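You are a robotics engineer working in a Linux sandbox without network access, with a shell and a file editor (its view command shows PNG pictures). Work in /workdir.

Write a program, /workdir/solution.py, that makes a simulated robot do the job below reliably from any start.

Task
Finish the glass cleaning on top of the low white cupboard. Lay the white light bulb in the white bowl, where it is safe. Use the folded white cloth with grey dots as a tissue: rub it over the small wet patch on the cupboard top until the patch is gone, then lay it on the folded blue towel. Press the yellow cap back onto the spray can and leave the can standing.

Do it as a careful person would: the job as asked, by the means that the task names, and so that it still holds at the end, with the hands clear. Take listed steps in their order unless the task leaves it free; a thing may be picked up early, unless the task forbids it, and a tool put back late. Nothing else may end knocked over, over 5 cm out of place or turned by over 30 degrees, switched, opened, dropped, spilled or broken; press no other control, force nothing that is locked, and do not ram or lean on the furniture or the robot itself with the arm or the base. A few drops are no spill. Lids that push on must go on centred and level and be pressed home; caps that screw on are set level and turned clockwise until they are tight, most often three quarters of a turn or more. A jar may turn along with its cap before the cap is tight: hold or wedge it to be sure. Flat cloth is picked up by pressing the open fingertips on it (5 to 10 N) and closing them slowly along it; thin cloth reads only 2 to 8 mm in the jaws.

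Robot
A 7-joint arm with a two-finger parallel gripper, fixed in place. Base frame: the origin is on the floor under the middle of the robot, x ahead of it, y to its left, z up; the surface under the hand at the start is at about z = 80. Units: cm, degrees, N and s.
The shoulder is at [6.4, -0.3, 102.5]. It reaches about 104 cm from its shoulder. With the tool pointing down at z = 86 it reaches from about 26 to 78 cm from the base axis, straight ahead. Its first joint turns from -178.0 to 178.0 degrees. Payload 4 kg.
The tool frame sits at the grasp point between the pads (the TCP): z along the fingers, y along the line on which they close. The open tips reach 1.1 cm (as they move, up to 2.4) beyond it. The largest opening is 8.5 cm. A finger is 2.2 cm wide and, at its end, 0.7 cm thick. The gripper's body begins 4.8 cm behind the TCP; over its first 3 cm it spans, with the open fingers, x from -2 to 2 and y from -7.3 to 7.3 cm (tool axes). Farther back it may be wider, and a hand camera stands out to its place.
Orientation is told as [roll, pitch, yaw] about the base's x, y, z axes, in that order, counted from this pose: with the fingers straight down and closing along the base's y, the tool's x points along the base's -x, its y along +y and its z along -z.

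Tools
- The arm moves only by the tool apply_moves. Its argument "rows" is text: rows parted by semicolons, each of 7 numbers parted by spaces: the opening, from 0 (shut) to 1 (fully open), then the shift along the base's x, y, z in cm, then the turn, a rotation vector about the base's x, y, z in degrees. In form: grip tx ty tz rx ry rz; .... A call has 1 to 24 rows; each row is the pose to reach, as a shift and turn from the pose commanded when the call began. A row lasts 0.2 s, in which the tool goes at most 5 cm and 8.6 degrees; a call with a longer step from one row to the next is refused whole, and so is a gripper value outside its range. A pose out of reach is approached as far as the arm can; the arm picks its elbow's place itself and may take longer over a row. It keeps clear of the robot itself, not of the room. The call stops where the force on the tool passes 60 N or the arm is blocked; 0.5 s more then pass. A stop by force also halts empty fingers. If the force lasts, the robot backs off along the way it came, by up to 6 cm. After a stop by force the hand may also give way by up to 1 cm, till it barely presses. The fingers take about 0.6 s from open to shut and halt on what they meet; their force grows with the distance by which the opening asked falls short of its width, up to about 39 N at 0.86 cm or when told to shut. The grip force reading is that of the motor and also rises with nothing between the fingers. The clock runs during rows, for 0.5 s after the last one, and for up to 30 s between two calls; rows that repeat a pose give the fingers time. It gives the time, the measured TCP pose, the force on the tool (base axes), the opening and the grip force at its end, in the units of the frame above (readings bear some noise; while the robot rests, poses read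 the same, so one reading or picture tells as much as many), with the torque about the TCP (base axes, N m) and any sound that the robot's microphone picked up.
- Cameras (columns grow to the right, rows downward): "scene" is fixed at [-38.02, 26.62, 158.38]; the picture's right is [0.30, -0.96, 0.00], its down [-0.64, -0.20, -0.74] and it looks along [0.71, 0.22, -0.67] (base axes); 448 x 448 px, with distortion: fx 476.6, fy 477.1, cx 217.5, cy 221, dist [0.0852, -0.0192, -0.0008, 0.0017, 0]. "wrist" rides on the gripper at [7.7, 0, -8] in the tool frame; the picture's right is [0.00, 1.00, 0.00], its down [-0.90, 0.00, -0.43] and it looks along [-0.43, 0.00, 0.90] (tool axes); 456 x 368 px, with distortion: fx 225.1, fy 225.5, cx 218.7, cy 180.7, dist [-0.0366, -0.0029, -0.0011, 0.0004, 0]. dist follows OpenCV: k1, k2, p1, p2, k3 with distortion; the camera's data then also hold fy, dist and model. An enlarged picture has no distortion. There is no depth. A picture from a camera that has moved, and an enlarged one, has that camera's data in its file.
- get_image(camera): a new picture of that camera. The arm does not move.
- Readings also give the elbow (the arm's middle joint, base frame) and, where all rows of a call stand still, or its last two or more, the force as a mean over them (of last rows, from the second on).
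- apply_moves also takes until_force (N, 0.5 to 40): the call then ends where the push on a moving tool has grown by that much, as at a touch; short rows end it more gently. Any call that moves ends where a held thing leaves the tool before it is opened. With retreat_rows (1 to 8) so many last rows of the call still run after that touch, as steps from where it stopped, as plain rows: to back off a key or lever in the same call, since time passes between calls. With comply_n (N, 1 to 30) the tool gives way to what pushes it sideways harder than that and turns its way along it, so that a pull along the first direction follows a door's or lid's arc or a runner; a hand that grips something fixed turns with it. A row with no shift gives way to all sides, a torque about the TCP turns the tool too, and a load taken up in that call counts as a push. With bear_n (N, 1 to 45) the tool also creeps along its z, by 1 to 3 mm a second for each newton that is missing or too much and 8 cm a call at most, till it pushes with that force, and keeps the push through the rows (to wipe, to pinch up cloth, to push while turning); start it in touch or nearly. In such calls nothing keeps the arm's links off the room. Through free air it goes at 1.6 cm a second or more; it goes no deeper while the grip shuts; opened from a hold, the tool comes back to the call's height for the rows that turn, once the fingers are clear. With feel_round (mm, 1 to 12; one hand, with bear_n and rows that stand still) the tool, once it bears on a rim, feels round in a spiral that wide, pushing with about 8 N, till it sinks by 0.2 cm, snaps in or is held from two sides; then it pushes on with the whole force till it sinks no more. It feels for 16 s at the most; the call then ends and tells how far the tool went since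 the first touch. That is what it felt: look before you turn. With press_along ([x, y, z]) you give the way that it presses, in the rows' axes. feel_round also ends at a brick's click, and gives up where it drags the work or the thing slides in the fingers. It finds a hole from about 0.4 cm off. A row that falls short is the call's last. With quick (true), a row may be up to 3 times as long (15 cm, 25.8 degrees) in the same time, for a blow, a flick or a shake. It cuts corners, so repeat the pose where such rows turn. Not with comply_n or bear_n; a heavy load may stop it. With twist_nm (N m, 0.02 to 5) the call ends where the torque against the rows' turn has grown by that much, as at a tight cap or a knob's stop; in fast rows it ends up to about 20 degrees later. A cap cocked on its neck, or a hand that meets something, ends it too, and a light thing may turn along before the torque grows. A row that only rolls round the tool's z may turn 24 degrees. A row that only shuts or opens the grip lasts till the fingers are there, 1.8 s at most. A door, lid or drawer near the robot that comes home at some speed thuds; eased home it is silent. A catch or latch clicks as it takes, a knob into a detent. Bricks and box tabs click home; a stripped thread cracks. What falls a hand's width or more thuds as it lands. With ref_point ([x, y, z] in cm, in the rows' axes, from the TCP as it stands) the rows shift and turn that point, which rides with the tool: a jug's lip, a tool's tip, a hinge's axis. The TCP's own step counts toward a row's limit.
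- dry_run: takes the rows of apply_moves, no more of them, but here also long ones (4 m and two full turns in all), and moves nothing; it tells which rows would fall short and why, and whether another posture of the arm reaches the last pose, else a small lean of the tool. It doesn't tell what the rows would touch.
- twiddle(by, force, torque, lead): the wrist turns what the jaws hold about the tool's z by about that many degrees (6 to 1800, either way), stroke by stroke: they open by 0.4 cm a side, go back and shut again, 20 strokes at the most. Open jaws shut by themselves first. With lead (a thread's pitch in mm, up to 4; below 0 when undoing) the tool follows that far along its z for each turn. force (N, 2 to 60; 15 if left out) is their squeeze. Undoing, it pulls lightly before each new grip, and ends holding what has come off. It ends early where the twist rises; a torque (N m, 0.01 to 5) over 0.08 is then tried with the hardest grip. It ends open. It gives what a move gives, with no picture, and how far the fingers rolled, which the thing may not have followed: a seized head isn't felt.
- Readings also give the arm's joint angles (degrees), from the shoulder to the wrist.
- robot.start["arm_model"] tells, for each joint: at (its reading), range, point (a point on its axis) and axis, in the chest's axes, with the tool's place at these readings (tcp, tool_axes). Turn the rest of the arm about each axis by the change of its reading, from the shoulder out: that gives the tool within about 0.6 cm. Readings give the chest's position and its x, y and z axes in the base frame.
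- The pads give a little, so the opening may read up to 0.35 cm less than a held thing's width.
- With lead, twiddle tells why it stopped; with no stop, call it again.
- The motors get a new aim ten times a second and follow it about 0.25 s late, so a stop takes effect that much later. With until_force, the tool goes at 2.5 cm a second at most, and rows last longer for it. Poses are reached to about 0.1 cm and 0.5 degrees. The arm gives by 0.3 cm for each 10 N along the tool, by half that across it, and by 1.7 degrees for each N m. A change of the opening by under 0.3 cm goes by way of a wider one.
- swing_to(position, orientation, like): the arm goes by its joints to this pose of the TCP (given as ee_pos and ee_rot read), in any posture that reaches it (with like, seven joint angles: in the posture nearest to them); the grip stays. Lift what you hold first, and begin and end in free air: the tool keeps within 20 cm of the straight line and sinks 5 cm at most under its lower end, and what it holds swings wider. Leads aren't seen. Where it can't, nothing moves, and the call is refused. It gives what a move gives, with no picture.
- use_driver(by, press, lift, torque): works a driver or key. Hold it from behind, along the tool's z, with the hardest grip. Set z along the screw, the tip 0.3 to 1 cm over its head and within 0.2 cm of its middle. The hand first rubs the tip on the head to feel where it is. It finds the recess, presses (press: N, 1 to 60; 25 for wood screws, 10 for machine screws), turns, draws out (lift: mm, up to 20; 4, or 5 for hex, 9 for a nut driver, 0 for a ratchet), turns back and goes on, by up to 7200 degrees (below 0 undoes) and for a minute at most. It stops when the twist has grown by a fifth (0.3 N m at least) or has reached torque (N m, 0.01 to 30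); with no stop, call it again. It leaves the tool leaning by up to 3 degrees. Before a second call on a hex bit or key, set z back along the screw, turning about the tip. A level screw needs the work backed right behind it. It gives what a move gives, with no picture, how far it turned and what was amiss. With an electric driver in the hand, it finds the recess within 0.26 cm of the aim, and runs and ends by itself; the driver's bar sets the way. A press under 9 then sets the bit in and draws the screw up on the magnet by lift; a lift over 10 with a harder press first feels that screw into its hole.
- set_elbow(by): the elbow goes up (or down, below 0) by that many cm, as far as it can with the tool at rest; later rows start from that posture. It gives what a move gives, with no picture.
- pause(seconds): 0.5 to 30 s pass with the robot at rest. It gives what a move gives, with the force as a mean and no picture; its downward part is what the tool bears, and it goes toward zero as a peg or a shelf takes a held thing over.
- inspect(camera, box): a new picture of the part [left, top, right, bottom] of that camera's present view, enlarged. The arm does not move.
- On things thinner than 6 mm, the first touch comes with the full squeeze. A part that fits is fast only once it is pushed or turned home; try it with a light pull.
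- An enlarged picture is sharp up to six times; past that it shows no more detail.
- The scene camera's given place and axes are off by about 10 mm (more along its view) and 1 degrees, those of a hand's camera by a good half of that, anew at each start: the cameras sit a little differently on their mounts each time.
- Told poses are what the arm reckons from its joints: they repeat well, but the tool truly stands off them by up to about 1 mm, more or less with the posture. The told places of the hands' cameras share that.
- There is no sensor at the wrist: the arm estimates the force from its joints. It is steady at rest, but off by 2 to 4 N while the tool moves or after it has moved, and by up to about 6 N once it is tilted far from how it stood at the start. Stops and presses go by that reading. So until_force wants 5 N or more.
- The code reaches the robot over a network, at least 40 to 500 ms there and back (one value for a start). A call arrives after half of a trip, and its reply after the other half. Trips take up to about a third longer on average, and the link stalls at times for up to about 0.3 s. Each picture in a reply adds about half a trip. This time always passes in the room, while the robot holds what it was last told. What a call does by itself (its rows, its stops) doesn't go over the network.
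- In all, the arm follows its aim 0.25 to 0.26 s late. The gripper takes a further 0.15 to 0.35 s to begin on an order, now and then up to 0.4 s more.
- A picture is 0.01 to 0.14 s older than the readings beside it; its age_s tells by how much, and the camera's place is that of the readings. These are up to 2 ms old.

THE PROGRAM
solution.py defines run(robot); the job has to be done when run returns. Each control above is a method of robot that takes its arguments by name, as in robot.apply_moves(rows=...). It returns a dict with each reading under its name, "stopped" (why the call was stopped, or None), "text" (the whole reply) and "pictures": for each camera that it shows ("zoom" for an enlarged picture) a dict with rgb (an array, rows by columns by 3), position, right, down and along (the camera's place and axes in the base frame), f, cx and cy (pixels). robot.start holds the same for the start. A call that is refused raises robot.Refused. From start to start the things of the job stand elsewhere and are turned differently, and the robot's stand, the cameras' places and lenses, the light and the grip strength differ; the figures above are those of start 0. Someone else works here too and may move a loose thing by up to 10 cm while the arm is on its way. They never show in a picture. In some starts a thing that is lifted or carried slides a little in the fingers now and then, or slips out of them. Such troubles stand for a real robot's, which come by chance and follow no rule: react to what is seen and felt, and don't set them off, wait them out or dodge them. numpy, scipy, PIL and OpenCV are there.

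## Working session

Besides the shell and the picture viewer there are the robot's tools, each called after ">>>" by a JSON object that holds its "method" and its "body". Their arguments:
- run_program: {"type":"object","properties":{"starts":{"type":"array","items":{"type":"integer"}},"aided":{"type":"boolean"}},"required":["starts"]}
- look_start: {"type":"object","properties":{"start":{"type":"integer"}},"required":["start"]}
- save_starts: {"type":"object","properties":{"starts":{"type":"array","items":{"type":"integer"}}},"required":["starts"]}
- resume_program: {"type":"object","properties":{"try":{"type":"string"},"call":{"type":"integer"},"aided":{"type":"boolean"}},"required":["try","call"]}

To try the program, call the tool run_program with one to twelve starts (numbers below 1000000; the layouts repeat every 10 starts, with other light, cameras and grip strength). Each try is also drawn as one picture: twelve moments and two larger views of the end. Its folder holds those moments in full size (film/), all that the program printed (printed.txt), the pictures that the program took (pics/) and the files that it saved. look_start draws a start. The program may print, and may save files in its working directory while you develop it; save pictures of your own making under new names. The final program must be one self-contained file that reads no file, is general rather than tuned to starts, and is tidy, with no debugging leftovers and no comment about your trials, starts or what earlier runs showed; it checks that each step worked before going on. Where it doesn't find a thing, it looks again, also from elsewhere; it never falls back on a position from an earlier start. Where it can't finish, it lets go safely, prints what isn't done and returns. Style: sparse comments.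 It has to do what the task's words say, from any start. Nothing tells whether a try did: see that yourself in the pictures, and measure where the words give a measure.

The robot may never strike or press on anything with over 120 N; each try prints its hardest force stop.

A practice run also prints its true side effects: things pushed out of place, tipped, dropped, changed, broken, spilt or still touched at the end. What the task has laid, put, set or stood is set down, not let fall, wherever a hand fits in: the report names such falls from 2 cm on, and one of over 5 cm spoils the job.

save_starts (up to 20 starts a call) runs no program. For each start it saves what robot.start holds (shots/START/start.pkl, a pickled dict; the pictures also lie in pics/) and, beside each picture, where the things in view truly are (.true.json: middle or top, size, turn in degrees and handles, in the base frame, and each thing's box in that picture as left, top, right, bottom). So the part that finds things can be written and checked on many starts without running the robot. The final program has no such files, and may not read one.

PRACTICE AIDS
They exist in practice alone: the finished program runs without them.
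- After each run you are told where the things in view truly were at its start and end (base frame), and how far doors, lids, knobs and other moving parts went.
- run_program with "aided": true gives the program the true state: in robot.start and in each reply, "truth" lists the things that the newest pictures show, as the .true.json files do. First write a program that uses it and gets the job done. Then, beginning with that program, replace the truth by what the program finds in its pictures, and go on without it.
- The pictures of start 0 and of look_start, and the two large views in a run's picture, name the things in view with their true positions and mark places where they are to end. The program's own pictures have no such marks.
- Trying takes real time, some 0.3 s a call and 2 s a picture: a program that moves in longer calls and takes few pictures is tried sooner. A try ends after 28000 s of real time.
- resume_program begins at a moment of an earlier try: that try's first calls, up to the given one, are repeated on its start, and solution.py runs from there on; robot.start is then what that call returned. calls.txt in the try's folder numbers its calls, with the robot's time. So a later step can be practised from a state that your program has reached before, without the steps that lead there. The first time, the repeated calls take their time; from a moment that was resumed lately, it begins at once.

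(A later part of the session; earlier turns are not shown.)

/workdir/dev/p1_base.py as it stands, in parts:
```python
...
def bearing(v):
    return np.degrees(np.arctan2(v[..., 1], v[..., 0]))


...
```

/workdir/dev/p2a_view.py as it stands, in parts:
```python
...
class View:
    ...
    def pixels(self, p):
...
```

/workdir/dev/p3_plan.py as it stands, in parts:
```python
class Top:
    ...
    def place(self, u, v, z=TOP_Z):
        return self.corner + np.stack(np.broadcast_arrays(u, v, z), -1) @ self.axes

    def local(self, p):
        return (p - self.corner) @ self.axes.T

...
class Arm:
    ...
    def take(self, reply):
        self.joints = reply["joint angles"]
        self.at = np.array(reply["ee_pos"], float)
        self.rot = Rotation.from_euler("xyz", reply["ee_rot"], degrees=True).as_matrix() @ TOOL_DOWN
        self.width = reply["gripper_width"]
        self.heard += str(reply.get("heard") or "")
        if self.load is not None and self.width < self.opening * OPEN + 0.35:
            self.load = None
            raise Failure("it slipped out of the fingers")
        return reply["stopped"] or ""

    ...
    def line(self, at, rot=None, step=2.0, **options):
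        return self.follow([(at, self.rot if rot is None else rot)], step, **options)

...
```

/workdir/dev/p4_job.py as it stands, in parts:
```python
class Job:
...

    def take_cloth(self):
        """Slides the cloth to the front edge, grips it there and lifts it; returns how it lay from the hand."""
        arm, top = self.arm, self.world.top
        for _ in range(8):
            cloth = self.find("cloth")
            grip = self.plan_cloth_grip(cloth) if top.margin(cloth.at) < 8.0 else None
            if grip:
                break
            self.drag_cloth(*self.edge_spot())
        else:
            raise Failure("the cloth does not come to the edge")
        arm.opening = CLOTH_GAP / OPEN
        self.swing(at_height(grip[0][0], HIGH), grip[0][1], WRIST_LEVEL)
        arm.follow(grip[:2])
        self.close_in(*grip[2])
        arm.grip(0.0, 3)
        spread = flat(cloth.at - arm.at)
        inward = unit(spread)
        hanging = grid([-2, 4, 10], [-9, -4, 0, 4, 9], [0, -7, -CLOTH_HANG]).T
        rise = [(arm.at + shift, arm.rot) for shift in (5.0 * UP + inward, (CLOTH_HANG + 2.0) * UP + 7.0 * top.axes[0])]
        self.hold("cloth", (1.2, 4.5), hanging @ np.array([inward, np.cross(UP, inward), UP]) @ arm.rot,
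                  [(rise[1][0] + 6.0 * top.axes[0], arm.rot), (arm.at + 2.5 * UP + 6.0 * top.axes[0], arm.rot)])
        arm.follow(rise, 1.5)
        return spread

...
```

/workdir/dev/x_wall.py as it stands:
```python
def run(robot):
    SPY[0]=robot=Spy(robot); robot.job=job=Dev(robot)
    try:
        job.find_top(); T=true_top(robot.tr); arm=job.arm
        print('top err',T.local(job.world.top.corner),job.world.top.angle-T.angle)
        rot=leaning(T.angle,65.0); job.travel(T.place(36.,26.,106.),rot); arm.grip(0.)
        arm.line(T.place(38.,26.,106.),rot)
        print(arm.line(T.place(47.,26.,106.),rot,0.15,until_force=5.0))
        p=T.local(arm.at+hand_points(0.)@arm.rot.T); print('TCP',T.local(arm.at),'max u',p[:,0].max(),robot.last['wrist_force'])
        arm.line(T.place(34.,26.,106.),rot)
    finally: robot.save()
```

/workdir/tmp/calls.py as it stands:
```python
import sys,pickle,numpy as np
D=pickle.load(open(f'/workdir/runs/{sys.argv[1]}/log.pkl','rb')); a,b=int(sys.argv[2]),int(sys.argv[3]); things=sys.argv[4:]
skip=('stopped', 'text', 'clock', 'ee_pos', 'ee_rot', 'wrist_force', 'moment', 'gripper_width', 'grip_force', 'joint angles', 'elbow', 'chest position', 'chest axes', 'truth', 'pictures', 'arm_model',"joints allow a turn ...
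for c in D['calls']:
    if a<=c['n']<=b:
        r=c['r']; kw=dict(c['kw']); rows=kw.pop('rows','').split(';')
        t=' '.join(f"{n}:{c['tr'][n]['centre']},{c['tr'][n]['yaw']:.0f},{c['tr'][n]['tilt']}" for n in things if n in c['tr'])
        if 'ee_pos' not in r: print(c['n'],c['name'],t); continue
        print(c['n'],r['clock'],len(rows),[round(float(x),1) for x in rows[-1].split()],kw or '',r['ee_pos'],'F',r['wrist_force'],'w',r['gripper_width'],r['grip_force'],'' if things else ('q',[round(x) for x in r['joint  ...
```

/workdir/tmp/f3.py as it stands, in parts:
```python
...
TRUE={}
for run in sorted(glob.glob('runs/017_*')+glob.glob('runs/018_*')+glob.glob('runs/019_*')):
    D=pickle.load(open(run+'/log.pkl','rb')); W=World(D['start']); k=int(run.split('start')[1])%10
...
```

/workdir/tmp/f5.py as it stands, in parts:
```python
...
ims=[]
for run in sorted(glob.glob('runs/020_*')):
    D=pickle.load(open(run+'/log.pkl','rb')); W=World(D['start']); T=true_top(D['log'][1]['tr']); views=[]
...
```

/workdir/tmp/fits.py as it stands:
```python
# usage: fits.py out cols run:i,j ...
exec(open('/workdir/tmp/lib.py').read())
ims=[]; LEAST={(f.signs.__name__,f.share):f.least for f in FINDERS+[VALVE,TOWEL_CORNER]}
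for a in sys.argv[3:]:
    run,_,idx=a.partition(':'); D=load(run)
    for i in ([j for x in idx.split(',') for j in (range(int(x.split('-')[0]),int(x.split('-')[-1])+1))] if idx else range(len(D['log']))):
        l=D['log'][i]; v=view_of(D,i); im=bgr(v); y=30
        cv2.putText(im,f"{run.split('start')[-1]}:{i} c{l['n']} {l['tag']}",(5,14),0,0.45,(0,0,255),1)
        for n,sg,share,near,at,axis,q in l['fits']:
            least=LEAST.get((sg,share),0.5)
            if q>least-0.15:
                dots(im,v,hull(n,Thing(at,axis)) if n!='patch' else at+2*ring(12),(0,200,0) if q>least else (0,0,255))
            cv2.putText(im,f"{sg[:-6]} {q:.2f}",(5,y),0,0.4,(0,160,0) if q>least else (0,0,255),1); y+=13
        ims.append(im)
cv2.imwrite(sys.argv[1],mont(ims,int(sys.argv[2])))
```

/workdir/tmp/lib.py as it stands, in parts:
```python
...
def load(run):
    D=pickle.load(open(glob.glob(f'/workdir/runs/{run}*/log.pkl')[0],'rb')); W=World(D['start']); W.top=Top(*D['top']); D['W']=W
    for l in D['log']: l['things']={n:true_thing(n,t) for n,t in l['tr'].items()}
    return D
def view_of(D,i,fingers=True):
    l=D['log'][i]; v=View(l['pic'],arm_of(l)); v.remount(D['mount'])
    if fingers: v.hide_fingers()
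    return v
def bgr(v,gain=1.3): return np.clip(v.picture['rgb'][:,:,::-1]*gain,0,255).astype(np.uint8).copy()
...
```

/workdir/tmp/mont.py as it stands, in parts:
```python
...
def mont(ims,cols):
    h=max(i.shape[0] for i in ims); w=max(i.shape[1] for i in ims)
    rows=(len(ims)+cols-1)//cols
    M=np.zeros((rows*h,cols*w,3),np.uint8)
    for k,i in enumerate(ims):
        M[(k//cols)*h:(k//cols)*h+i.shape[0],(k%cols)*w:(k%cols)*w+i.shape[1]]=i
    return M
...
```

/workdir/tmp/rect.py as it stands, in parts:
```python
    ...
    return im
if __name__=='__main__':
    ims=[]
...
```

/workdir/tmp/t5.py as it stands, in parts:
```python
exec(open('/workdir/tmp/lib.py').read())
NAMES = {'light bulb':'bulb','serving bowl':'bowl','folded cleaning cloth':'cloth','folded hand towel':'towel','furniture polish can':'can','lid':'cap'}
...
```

```bash
cd /workdir && export OMP_NUM_THREADS=1 && python tmp/calls.py 021_start113 66 90 | cut -c1-260; python tmp/calls.py 021_start117 80 106 | cut -c1-260; python tmp/fits.py tmp/a.png 4 021_start113:17,18,19,22,24,28 021_start117:17-22
```

```text
66 get_image 
67 173.5 12 [1.0, 23.9, -32.0, 4.0, 0.3, -0.2, -38.2]  [27.79, 29.23, 101.91] F [0.6, -0.5, -0.8] w 8.5 0.0 ('q', [59, -4, 6, 119, 0, 44, 1])   
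68 get_image 
69 176.7 8 [1.0, -15.8, 18.8, -4.1, -0.2, -0.0, 29.4]  [12.09, 48.02, 97.79] F [-0.8, -1.2, 0.8] w 8.5 0.0 ('q', [77, 15, -7, 106, 3, 39, -2])   
70 get_image 
71 179.7 5 [0.7, 2.2, 8.0, -10.8, -19.8, 2.3, 0.8]  [14.31, 56.05, 86.93] F [-0.2, -0.9, -0.6] w 5.62 0.1 ('q', [78, 44, -6, 74, 4, 62, 0])   
72 181.4 4 [0.7, 0.0, -0.0, -2.6, 0.2, -0.0, 0.0]  [14.31, 56.07, 84.4] F [0.0, -1.1, 0.7] w 5.62 0.0 ('q', [78, 46, -6, 76, 5, 58, 0])   
73 183.5 6 [0.7, 0.0, 0.0, 0.0, 0.0, 0.0, 0.0] {'bear_n': 9.0, 'press_along': [0, 0, -1]} [14.32, 56.12, 83.99] F [-1.4, -3.2, 9.0] w 5.66 1.4 ('q', [78, 46, -6, 76, 5, 58, 0])   
74 189.2 24 [0.7, -11.0, 4.3, 0.0, -0.1, -0.1, -17.1] {'bear_n': 9.0, 'press_along': [0, 0, -1]} [3.57, 60.44, 83.96] F [3.5, -2.5, 8.8] w 5.69 2.8 ('q', [92, 51, -1, 66, 1, 63, -26])   
75 194.1 20 [0.7, -9.1, 3.6, 0.0, 0.0, 0.0, -14.3] {'bear_n': 9.0, 'press_along': [0, 0, -1]} [-5.56, 63.99, 83.97] F [4.5, -1.2, 7.4] w 5.69 1.9 ('q', [101, 57, 3, 52, -2, 70, -46])   
76 195.6 3 [0.7, 0.0, 0.0, 4.0, 0.0, 0.0, 0.0]  [-5.8, 63.87, 87.41] F [-0.6, 1.7, -1.2] w 5.62 0.1 ('q', [101, 55, 2, 50, -2, 75, -46])   
77 199.1 12 [1.0, 3.0, -9.0, 10.4, 19.8, -4.8, 46.0]  [-2.75, 54.89, 97.83] F [0.8, -1.0, 0.9] w 8.5 0.1 ('q', [92, 24, -11, 92, 7, 44, -5])   
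78 get_image 
79 203.1 9 [0.8, 0.0, 0.0, 14.2, 0.0, 0.0, 0.0]  [-2.69, 54.89, 111.94] F [1.0, 0.0, -0.8] w 6.98 0.0 ('q', [91, 20, -12, 73, 6, 68, -3])   
80 211.6 1 [] {'position': [-7.125331500271062, 49.196931913951005, 112.0], 'orientation': [76.0, 0.0, 60.86768153524399], 'like': [70.04327506988919, 10.0, 0.0, 100.0, 85.0, -75.0, 60.0]} [-7.11, 49.22, 112.01] F [-2.7, 0.4, 2.3] w 6.98 0.0 ('q', [70, 21, 1, 
81 216.1 18 [0.8, -1.8, -1.8, -30.7, -0.2, 0.2, -9.1]  [-8.9, 47.38, 81.22] F [-1.6, 0.1, 1.9] w 6.98 0.0 ('q', [71, 67, -2, 129, 66, -80, 106])   
82 220.4 17 [0.8, 5.3, 5.3, 0.1, 0.1, -0.1, -14.9] {'until_force': 8.0} [-3.67, 52.74, 81.36] F [-0.5, -0.6, 2.7] w 6.98 0.1 ('q', [70, 67, -4, 129, 52, -82, 106])   
83 223.3 4 [0.0, 0.0, 0.0, 0.0, 0.0, 0.0, 0.0]  [-3.58, 52.81, 81.51] F [-1.9, 0.7, 3.7] w 2.07 42.9 ('q', [70, 67, -4, 129, 52, -83, 106])   
84 227.1 14 [0.0, 5.0, 4.9, 16.0, 0.0, 0.0, 0.0]  [1.42, 57.68, 97.4] F [-2.8, -1.7, 1.3] w 2.11 43.7 ('q', [64, 40, -6, 123, 64, -64, 76])   
85 231.1 19 [0.0, 30.6, -23.3, 4.7, -0.0, 0.0, -10.0]  [21.75, 42.3, 102.83] F [-1.2, -0.9, 2.3] w 0.0 32.2 ('q', [34, 31, 8, 123, 99, -83, 64]) stopped in row 14: the held thing left the to  
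86 232.8 2 [0.2, 0.0, 0.0, 0.0, 0.0, 0.0, 0.0]  [21.6, 42.44, 102.82] F [-1.5, -1.6, 1.5] w 1.4 0.1 ('q', [34, 31, 8, 123, 99, -83, 64])   
87 236.3 13 [0.2, 2.6, -4.1, 3.2, 0.0, 0.0, 0.0] {'until_force': 12.0} [24.15, 38.25, 106.07] F [-2.1, -0.5, 2.0] w 1.4 0.0 ('q', [28, 27, 10, 120, 106, -89, 59])   
88 238.0 4 [1.0, 0.0, 0.0, 5.9, 0.0, 0.0, 0.0]  [24.12, 38.26, 112.04] F [-1.7, 0.0, 1.8] w 8.5 0.0 ('q', [28, 20, 10, 116, 107, -91, 48])   
89 247.2 1 [] {'position': [34.74485313677001, 38.29672600357602, 116.43418979933077], 'orientation': [0.0, 26.00000000000001, -126.34956065637658], 'like': [53.65043934362341, 10.0, 0.0, 100.0, 0.0, 60.0, 0.0]} [34.68, 38.34, 116.4] F [0.3, -2.5, 0.3] w 8.5 0
90 249.2 6 [1.0, -6.8, -9.4, -14.6, -4.7, 3.4, -0.1]  [27.92, 28.91, 101.87] F [-1.1, -0.5, 0.4] w 8.5 0.1 ('q', [59, -4, 6, 120, 0, 44, 1])   
80 get_image 
81 182.0 12 [1.0, 24.7, -31.6, 4.0, 0.1, -0.3, -43.1]  [31.42, 26.09, 101.89] F [1.0, 0.4, 1.5] w 8.53 0.0 ('q', [45, -4, 0, 119, -1, 44, 2])   
82 get_image 
83 184.4 7 [1.0, -16.3, 17.0, -4.0, -0.1, 0.0, 31.8]  [15.13, 43.13, 97.79] F [1.2, -1.3, 2.0] w 8.53 0.2 ('q', [66, 10, -13, 113, 4, 37, -3])   
84 get_image 
85 186.7 5 [0.7, 3.4, 7.6, -10.8, -19.0, 6.5, -14.9]  [18.52, 50.64, 86.94] F [0.4, -0.4, 0.3] w 5.61 0.0 ('q', [72, 39, -8, 86, 6, 56, -17])   
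86 188.2 4 [0.7, 0.0, 0.1, -2.6, -0.0, -0.1, 0.1]  [18.56, 50.77, 84.37] F [-0.2, -0.8, 1.9] w 5.61 0.0 ('q', [72, 41, -7, 87, 6, 52, -18])   
87 190.0 6 [0.7, 0.0, 0.0, 0.0, 0.0, 0.0, 0.0] {'bear_n': 9.0, 'press_along': [0, 0, -1]} [18.56, 50.82, 84.0] F [-0.8, -2.0, 8.6] w 5.64 1.1 ('q', [72, 41, -7, 87, 6, 52, -18])   
88 195.4 24 [0.7, -10.9, 4.9, 0.0, -0.1, -0.0, 2.8] {'bear_n': 9.0, 'press_along': [0, 0, -1]} [7.9, 55.73, 83.98] F [3.6, -2.3, 10.1] w 5.71 1.7 ('q', [84, 45, -7, 79, 7, 57, -27])   
89 200.0 20 [0.7, -9.1, 4.1, 0.0, 0.0, 0.0, 2.3] {'bear_n': 9.0, 'press_along': [0, 0, -1]} [-1.27, 59.88, 83.94] F [3.1, -0.8, 9.6] w 5.71 3.1 ('q', [94, 51, -7, 66, 7, 64, -33])   
90 201.3 3 [0.7, 0.0, 0.0, 4.0, 0.0, 0.0, 0.0]  [-1.41, 59.73, 87.46] F [0.4, -0.5, 0.6] w 5.61 0.1 ('q', [93, 48, -8, 65, 7, 67, -32])   
91 203.7 9 [1.0, 5.3, -8.3, 10.4, 20.6, 1.0, 46.9]  [3.84, 51.47, 97.82] F [-0.2, -1.0, 0.8] w 8.53 0.0 ('q', [65, 23, -30, 98, 5, 43, 22])   
92 get_image 
93 206.5 8 [0.7, 4.0, 6.4, -10.9, -20.3, -2.2, -37.8]  [7.85, 57.79, 86.88] F [0.2, 0.3, 0.7] w 5.61 0.0 ('q', [82, 46, -11, 71, 8, 64, -16])   
94 207.9 4 [0.7, 0.0, 0.1, -2.5, 0.2, -0.2, 0.4]  [7.87, 57.93, 84.38] F [-1.0, -0.9, 1.6] w 5.61 0.0 ('q', [83, 48, -10, 73, 9, 60, -16])   
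95 209.7 6 [0.7, 0.0, 0.0, 0.0, 0.0, 0.0, 0.0] {'bear_n': 9.0, 'press_along': [0, 0, -1]} [7.87, 57.98, 84.01] F [0.5, -2.9, 9.8] w 5.68 2.2 ('q', [83, 48, -10, 73, 9, 60, -16])   
96 214.3 20 [0.7, -9.8, 1.8, 0.0, -0.1, -0.1, 3.1] {'bear_n': 9.0, 'press_along': [0, 0, -1]} [-1.72, 59.92, 84.01] F [3.0, -2.5, 9.8] w 5.71 1.8 ('q', [93, 51, -10, 67, 10, 63, -23])   
97 215.6 3 [0.7, 0.0, 0.0, 4.0, 0.0, 0.0, 0.0]  [-1.91, 59.68, 87.46] F [-1.3, -0.6, 1.4] w 5.61 0.1 ('q', [92, 48, -11, 65, 9, 67, -22])   
98 217.6 7 [1.0, 4.8, -7.7, 10.4, 19.8, 3.4, 35.6]  [2.88, 52.01, 97.89] F [0.3, -0.9, 1.2] w 8.53 0.1 ('q', [66, 24, -30, 97, 6, 44, 21])   
99 get_image 
100 221.2 9 [0.8, 0.0, 0.0, 14.1, 0.0, 0.0, 0.0]  [2.85, 52.02, 111.99] F [0.6, -0.6, 0.8] w 7.0 0.1 ('q', [65, 18, -32, 77, 2, 69, 22])   
101 230.4 1 [] {'position': [-7.683108625099809, 48.12038944617152, 112.0], 'orientation': [76.0, -5.088887490341627e-14, 61.18565407268987], 'like': [70.23932435662698, 10.0, 0.0, 100.0, 85.0, -75.0, 60.0]} [-7.64, 48.13, 111.96] F [-1.6, 0.1, -0.7] w 7.0 0.1
102 234.7 18 [0.8, -1.8, -1.8, -30.7, 0.1, -0.3, -8.8]  [-9.51, 46.33, 81.35] F [-0.9, -0.2, 1.7] w 7.0 0.1 ('q', [70, 67, -4, 130, 66, -78, 109])   
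103 238.7 17 [0.8, 5.4, 5.3, -0.1, 0.1, 0.2, -15.1] {'until_force': 8.0} [-4.14, 51.63, 81.31] F [-1.7, -1.6, 0.8] w 7.0 0.2 ('q', [68, 68, -7, 131, 52, -82, 109])   
104 240.9 4 [0.0, 0.0, 0.0, 0.0, 0.0, 0.0, 0.0]  [-4.15, 51.63, 81.32] F [-1.4, -1.2, 0.4] w 0.0 22.8 ('q', [68, 68, -7, 131, 52, -82, 109])   
105 242.4 2 [0.2, 0.0, 0.0, 0.0, 0.0, 0.0, 0.0]  [-4.15, 51.63, 81.33] F [-1.5, -0.8, 0.1] w 1.39 0.0 ('q', [68, 68, -7, 131, 52, -82, 109])   
106 245.6 13 [0.2, 2.9, -3.8, 3.2, 0.0, 0.0, 0.0] {'until_force': 12.0} [-1.2, 47.84, 84.47] F [-0.1, 0.4, 1.2] w 1.39 0.1 ('q', [63, 63, -3, 138, 59, -83, 110])   
```

View /workdir/tmp/a.png

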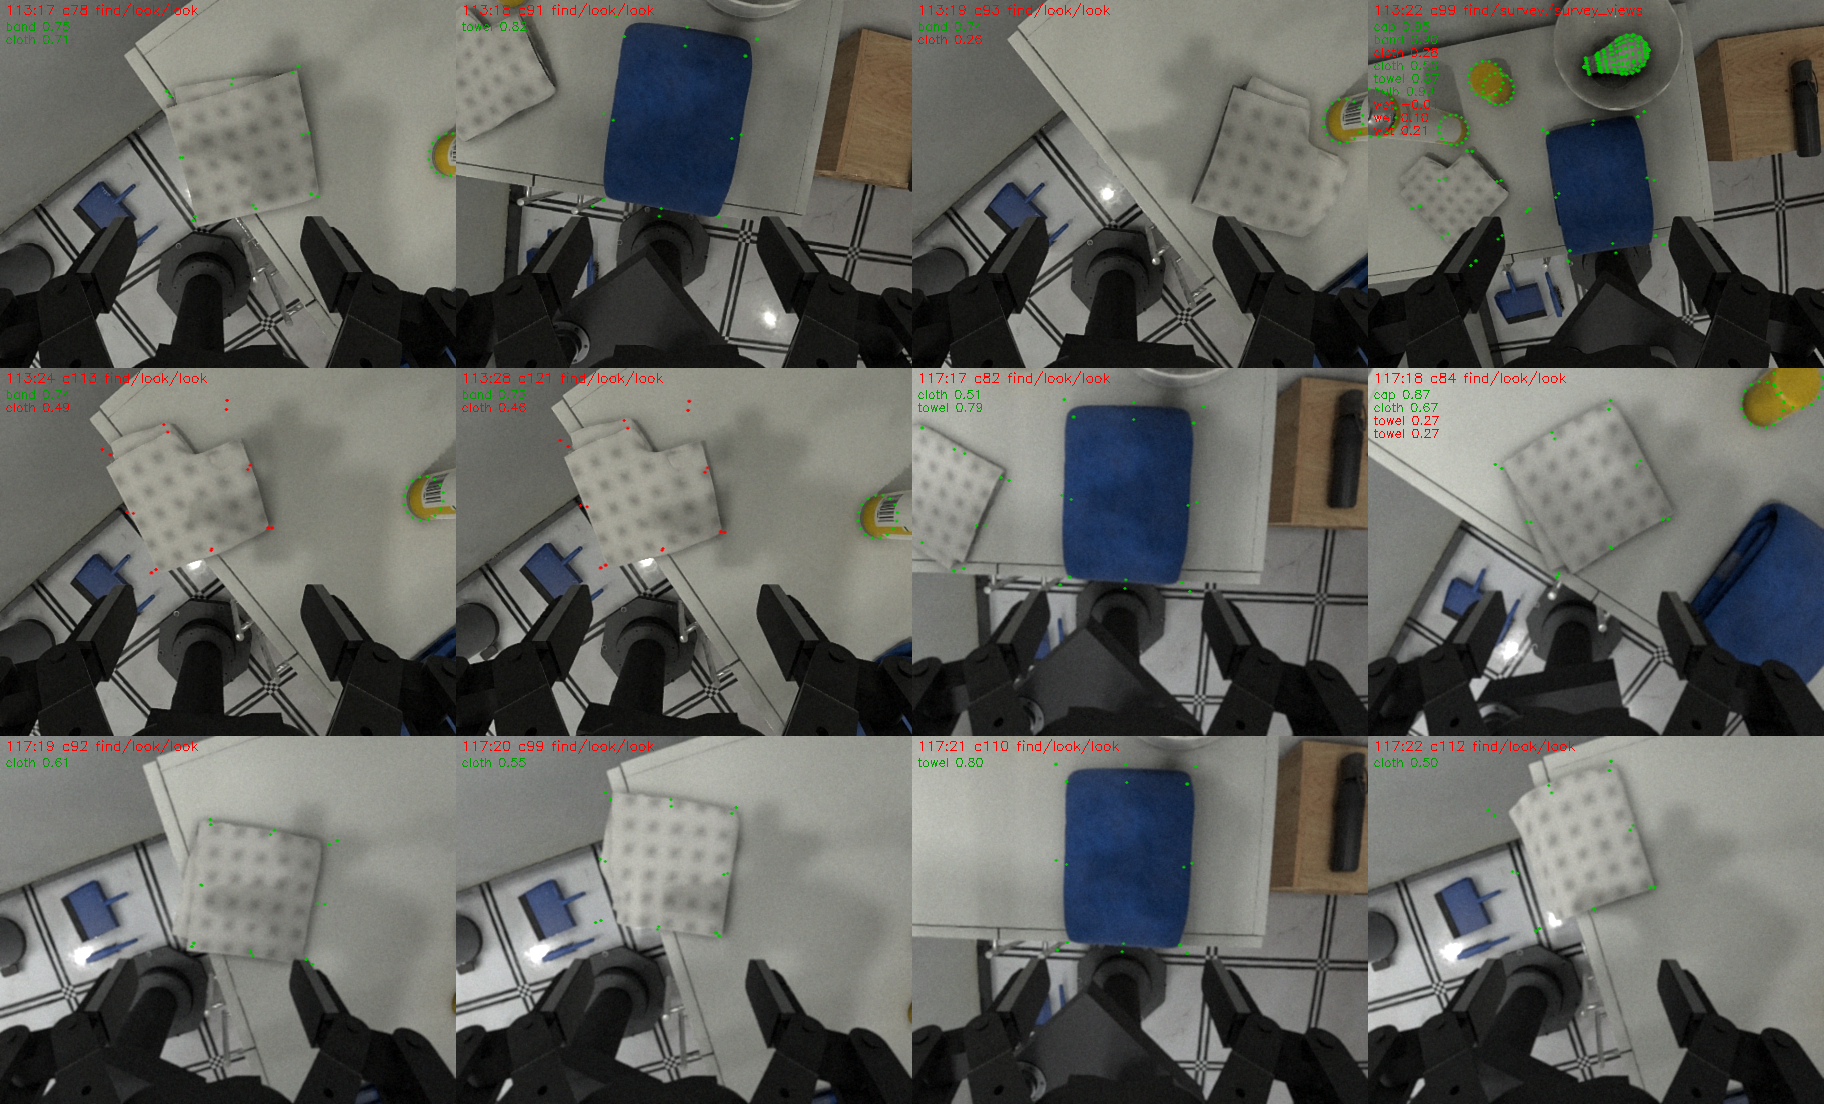

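```bash
cd /workdir && export OMP_NUM_THREADS=1 && cat > tmp/g1.py <<'E'
exec(open('/workdir/tmp/lib.py').read())
def rect(v,top,c,z,half=14,S=16):
    a=np.arange(-half,half,1/S); U,V=np.meshgrid(-a,-a,indexing='ij')
    cl=top.local(c); P=top.place(cl[0]+U,cl[1]+V,z)
    px=v.pixels(P).astype(np.float32)
    im=cv2.remap(bgr(v,1.3),px,None,cv2.INTER_CUBIC)
    y=int((cl[0]+half)*S); cv2.line(im,(0,y),(20,y),(0,0,255),1); cv2.line(im,(im.shape[1]-20,y),(im.shape[1],y),(0,0,255),1)
    return im
if __name__=='__main__':
    ims=[]
    for a in sys.argv[3:]:
        run,_,idx=a.partition(':'); D=load(run)
        for i in [j for x in idx.split(',') for j in (range(int(x.split('-')[0]),int(x.split('-')[-1])+1))]:
            l=D['log'][i]; v=view_of(D,i)
            f=max([f for f in l['fits'] if f[0]=='cloth'],key=lambda f:f[-1])
            im=rect(v,D['W'].top,f[4],f[4][2]+2)
            cv2.putText(im,f"{run[-3:]}:{i} {D['W'].top.local(f[4]).round(1)} {(bearing(f[5])-D['W'].top.angle)%360:.0f} q{f[-1]:.2f}",(5,14),0,0.5,(0,0,255),1); ims.append(im)
    cv2.imwrite(sys.argv[1],mont(ims,int(sys.argv[2])))
E
python tmp/g1.py tmp/a.png 4 021_start113:17,22,24,28 021_start117:18,19,20,22 021_start116:22 019_start106:20-22; ls runs/021_start117 runs/021_start117/film
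```

```text
runs/021_start117:
calls.txt
film
film.png
log.pkl
pics
printed.txt
solution.py

runs/021_start117/film:
00_0s.png
01_36s.png
02_69s.png
03_95s.png
04_122s.png
05_156s.png
06_200s.png
07_262s.png
08_328s.png
09_411s.png
10_517s.png
11_610s.pngTraceback (most recent call last):
  File "/workdir/tmp/g1.py", line 15, in <module>
    f=max([f for f in l['fits'] if f[0]=='cloth'],key=lambda f:f[-1])
ValueError: max() iterable argument is empty
```

View /workdir/tmp/a.png

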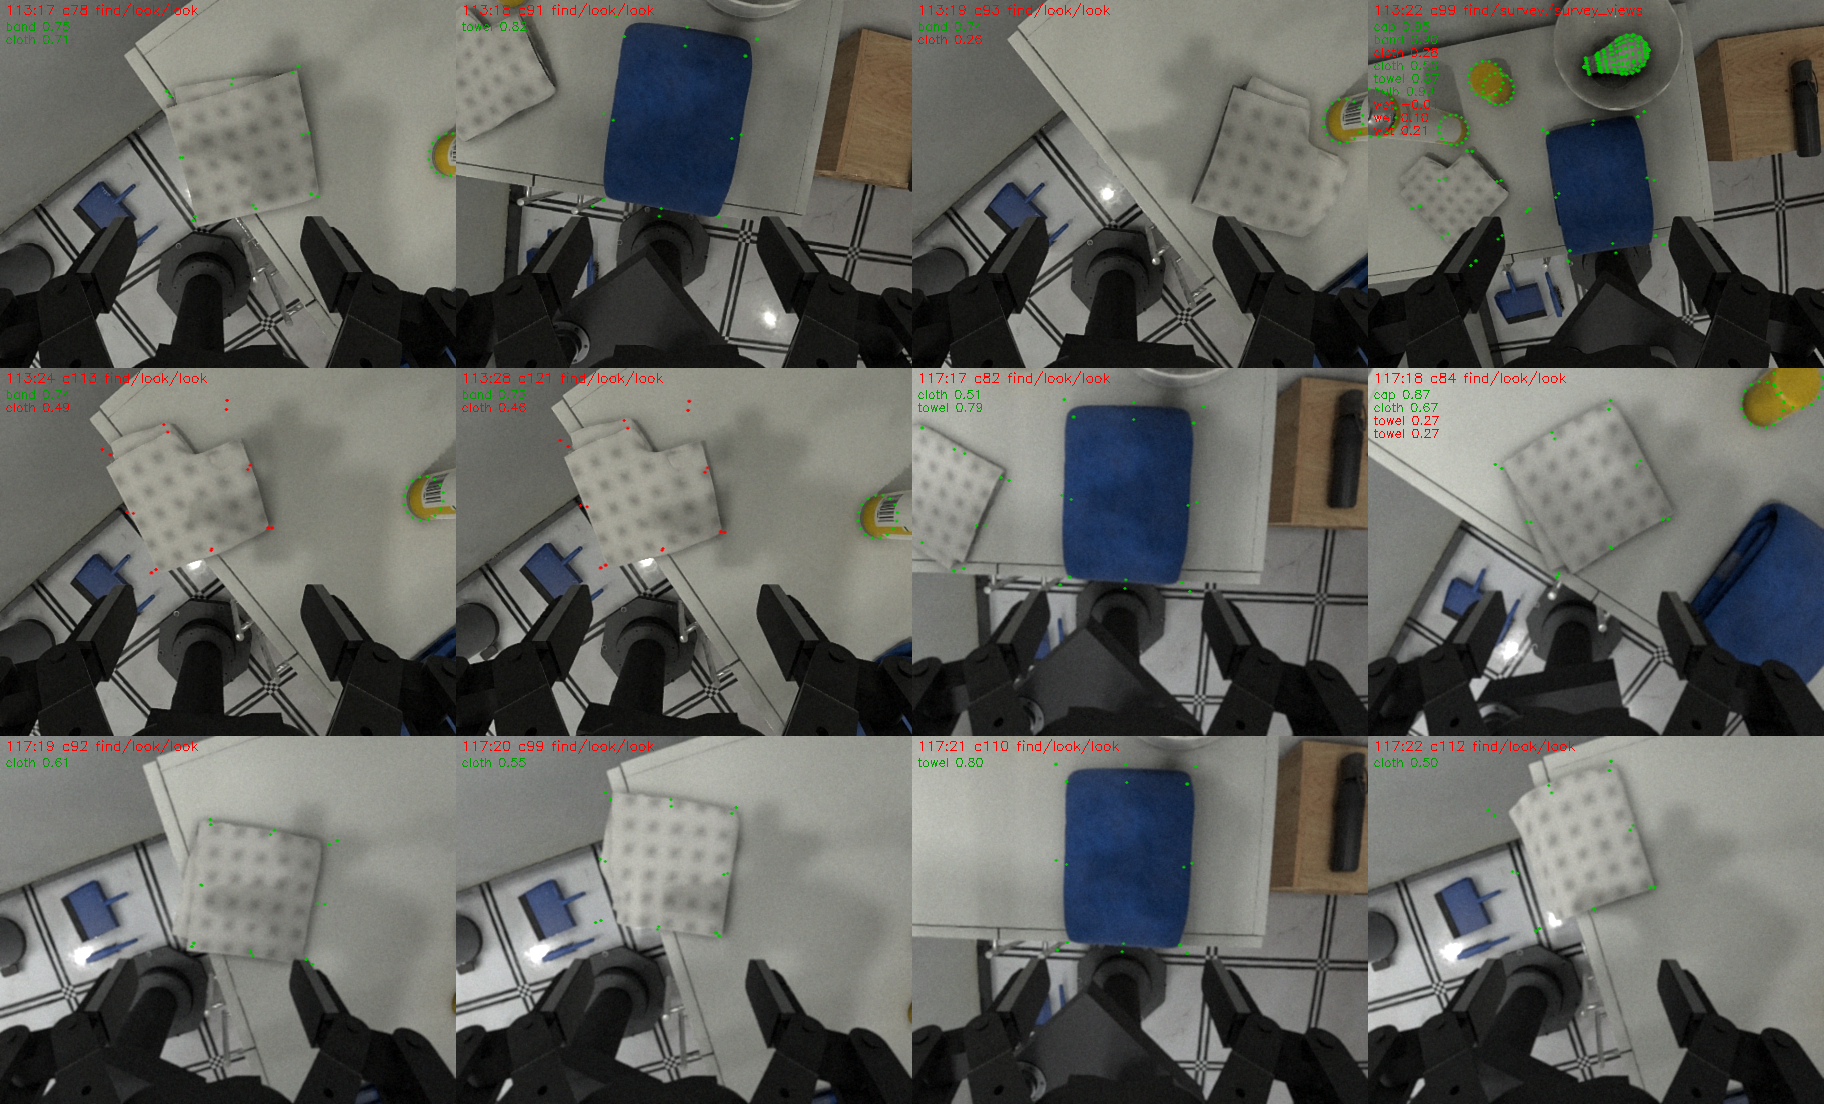

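```bash
cd /workdir && export OMP_NUM_THREADS=1 && sed -i "s/            f=max(\[f for f in l\['fits'\] if f\[0\]=='cloth'\],key=lambda f:f\[-1\])/            f=max([f for f in l['fits'] if f[0]=='cloth'],key=lambda f:f[-1],default=None)\n            if f is None: continue/" tmp/g1.py && python tmp/g1.py tmp/a.png 4 021_start113:17,19,22,24,28 021_start117:18,19,20,22 021_start116:22-23 019_start106:21-23
```

```text
(no output)
```

View /workdir/tmp/a.png

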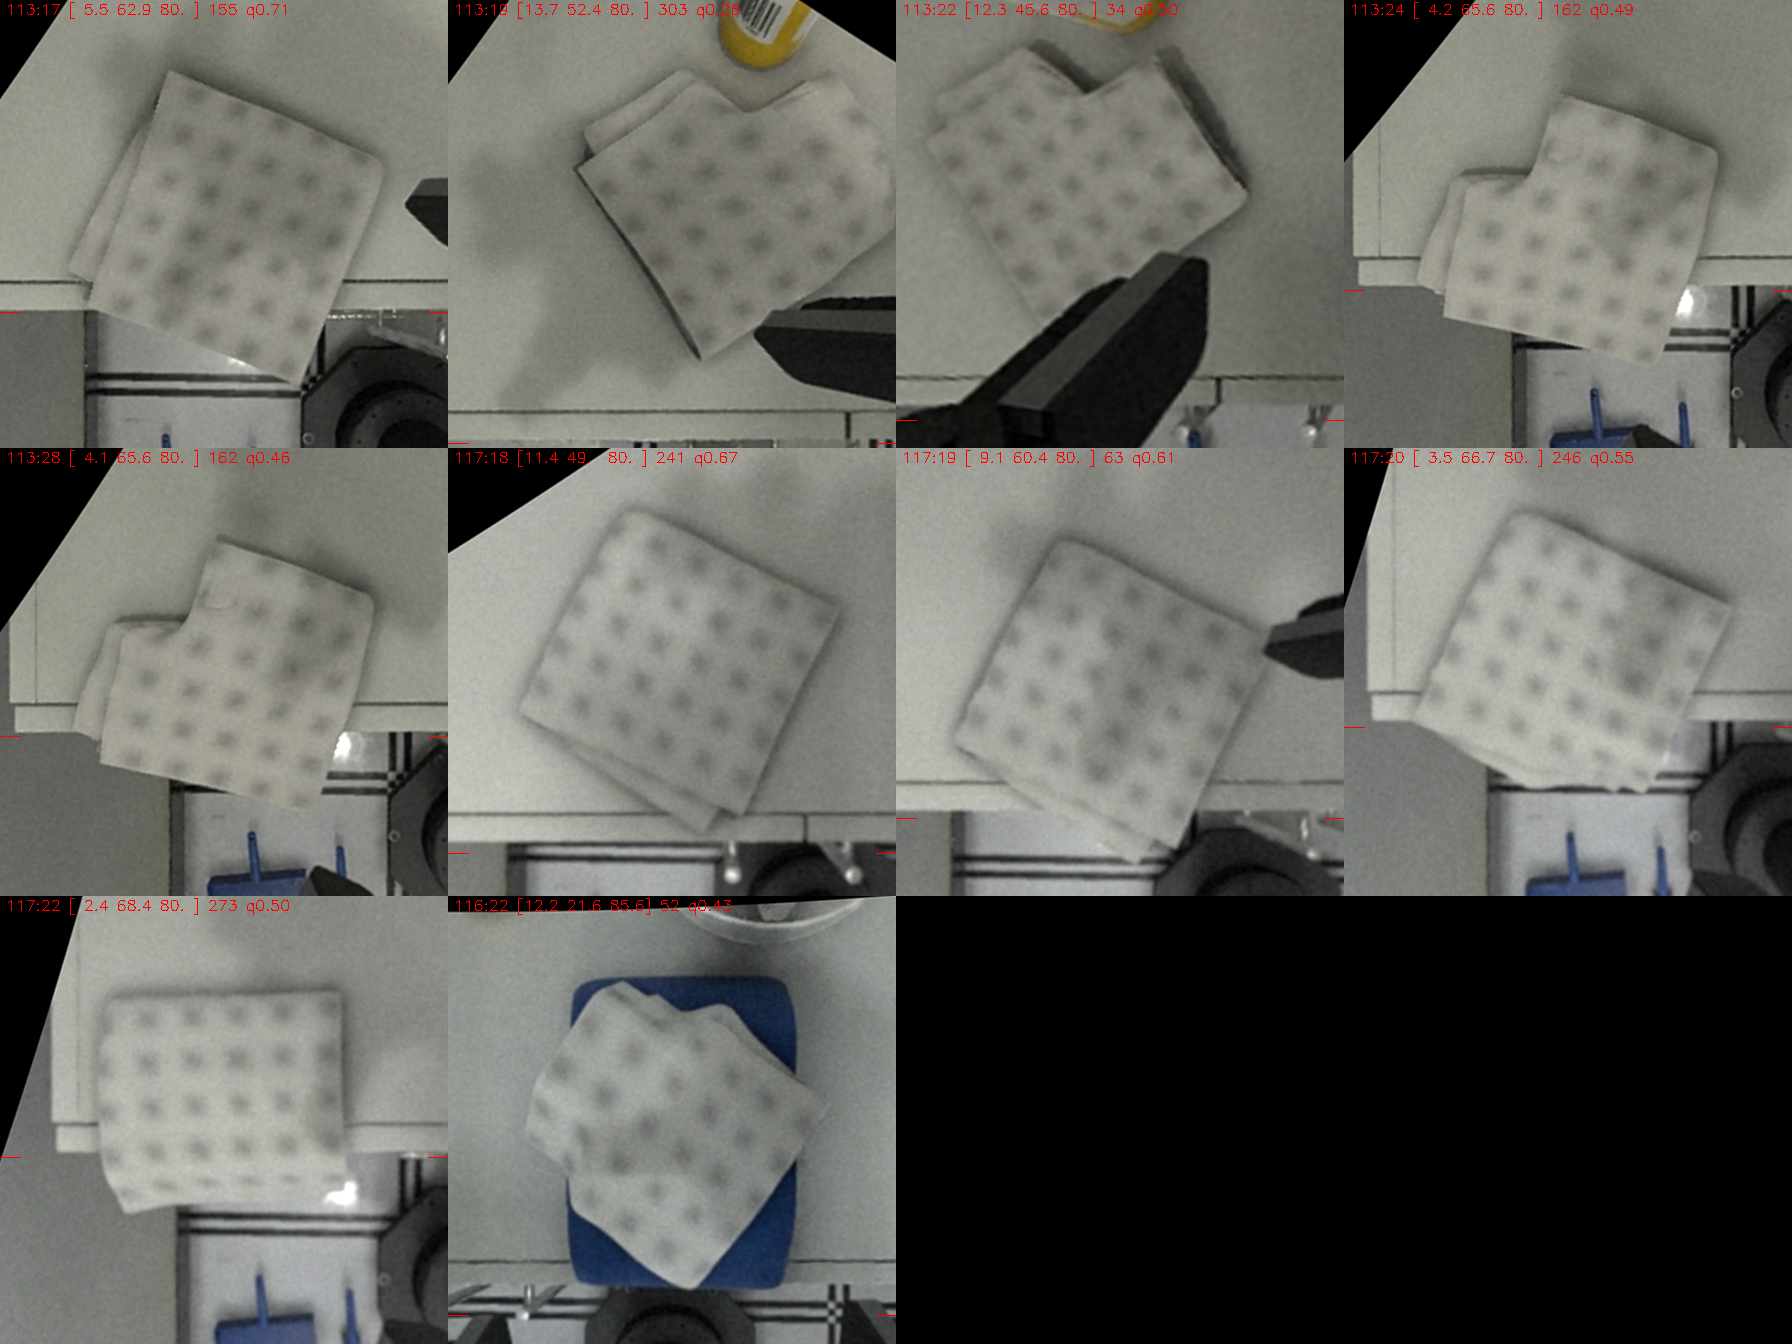

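```bash
cd /workdir && export OMP_NUM_THREADS=1 && cat > tmp/g2.py <<'E'
exec(open('/workdir/tmp/g1.py').read().split("if __name__")[0])
ims=[]
for d in sorted(glob.glob('runs/02[1]_*')+glob.glob('runs/019_*')+glob.glob('runs/020_*')):
    run=d.split('/')[-1]
    try: D=load(run)
    except Exception as e: print(run,'no',e); continue
    top=D['W'].top
    g=[c for c in D['calls'] if 'take_cloth' in c['where'] and 'grip' in c['where']]
    if not g: continue
    c=g[0]; i=max(i for i,l in enumerate(D['log']) if l['n']<c['n'])
    f=max([f for f in D['log'][i]['fits'] if f[0]=='cloth'],key=lambda f:f[-1])
    nd=len([x for x in D['calls'] if x['n']<c['n'] and 'take_cloth' in x['where'] and x['name']=='get_image'])
    print(run,i,'looks',nd,top.local(f[4]).round(1),'yaw %.0f'%((bearing(f[5])-top.angle)%360),'q %.2f'%f[-1],'tcp',top.local(np.array(c['r']['ee_pos'])).round(1),'w',c['r']['gripper_width'],c['r']['wrist_force'])
    v=view_of(D,i); im=rect(v,top,f[4],82,S=11)
    p=top.local(np.array(c['r']['ee_pos']))-top.local(f[4]); cv2.circle(im,(int((14-p[1])*11),int((14-p[0])*11)),3,(0,0,255),-1)
    cv2.putText(im,f"{run[-3:]}:{i} u{top.local(f[4])[0]:.1f} {(bearing(f[5])-top.angle)%360:.0f} q{f[-1]:.2f}",(5,14),0,0.5,(0,0,255),1); ims.append(im)
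cv2.imwrite('tmp/a.png',mont(ims,6))
E
python tmp/g2.py
```

```text
019_start101 21 looks 3 [ 5.5 61.9 80. ] yaw 339 q 0.73 tcp [-2.4 58.2 81.6] w 2.03 [-3.8, 1.9, 2.3]
019_start104 19 looks 3 [ 4.5 65.7 80. ] yaw 335 q 0.66 tcp [-2.3 62.8 81.4] w 1.99 [-2.8, -1.9, 4.4]
019_start105 19 looks 3 [ 5.4 66.4 80. ] yaw 337 q 0.67 tcp [-2.4 62.7 81.6] w 2.04 [-0.1, -2.1, 6.2]
019_start106 18 looks 3 [ 5.6 66.2 80. ] yaw 65 q 0.74 tcp [-2.8 62.5 81.6] w 2.12 [-1.6, -2.9, 2.9]
019_start107 18 looks 2 [ 5.3 64.2 80. ] yaw 239 q 0.68 tcp [-2.4 62.  81.4] w 2.09 [-1.2, -1.9, 4.8]
020_start107 no __main__.Top() argument after * must be an iterable, not NoneType
021_start110 19 looks 2 [ 5.4 64.3 80. ] yaw 69 q 0.76 tcp [-2.4 60.6 81.5] w 2.12 [-5.0, 0.5, 3.6]
021_start111 18 looks 2 [ 4.6 64.8 80. ] yaw 331 q 0.70 tcp [-2.4 62.7 81.4] w 2.07 [0.1, -2.3, 0.7]
021_start112 24 looks 4 [ 4.7 67.  80. ] yaw 64 q 0.78 tcp [-2.4 64.  81.4] w 2.03 [-1.7, 0.2, 1.6]
021_start113 17 looks 2 [ 5.5 62.9 80. ] yaw 155 q 0.71 tcp [-2.3 59.2 81.5] w 2.07 [-1.9, 0.7, 3.7]
021_start114 19 looks 2 [ 5.  61.7 80. ] yaw 340 q 0.68 tcp [-2.8 58.1 81.5] w 2.12 [2.4, 2.1, 0.7]
021_start115 19 looks 3 [ 5.5 66.2 80. ] yaw 337 q 0.62 tcp [-2.3 62.5 81.6] w 2.08 [-3.7, 3.0, 3.0]
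021_start116 20 looks 3 [ 5.8 66.  80. ] yaw 65 q 0.77 tcp [-2.8 62.5 81.7] w 2.09 [-0.5, 1.1, 7.2]
021_start117 20 looks 3 [ 3.5 66.7 80. ] yaw 246 q 0.55 tcp [-3.2 63.7 81.3] w 0.0 [-1.4, -1.2, 0.4]
021_start118 18 looks 2 [ 5.1 62.  80. ] yaw 248 q 0.62 tcp [-2.9 58.4 81.6] w 2.05 [-2.3, 2.0, 6.5]
021_start119 24 looks 2 [ 5.6 60.9 80. ] yaw 245 q 0.60 tcp [-2.4 57.8 81.4] w 2.08 [-3.3, -2.2, 0.2]
021_start127 20 looks 3 [ 5.3 65.8 80. ] yaw 242 q 0.68 tcp [-2.8 63.  81.6] w 2.03 [-3.2, 1.4, 6.1]
021_start129 19 looks 2 [ 5.2 62.5 80. ] yaw 247 q 0.63 tcp [-2.4 58.9 81.5] w 2.09 [-0.4, 5.4, 4.7]
```

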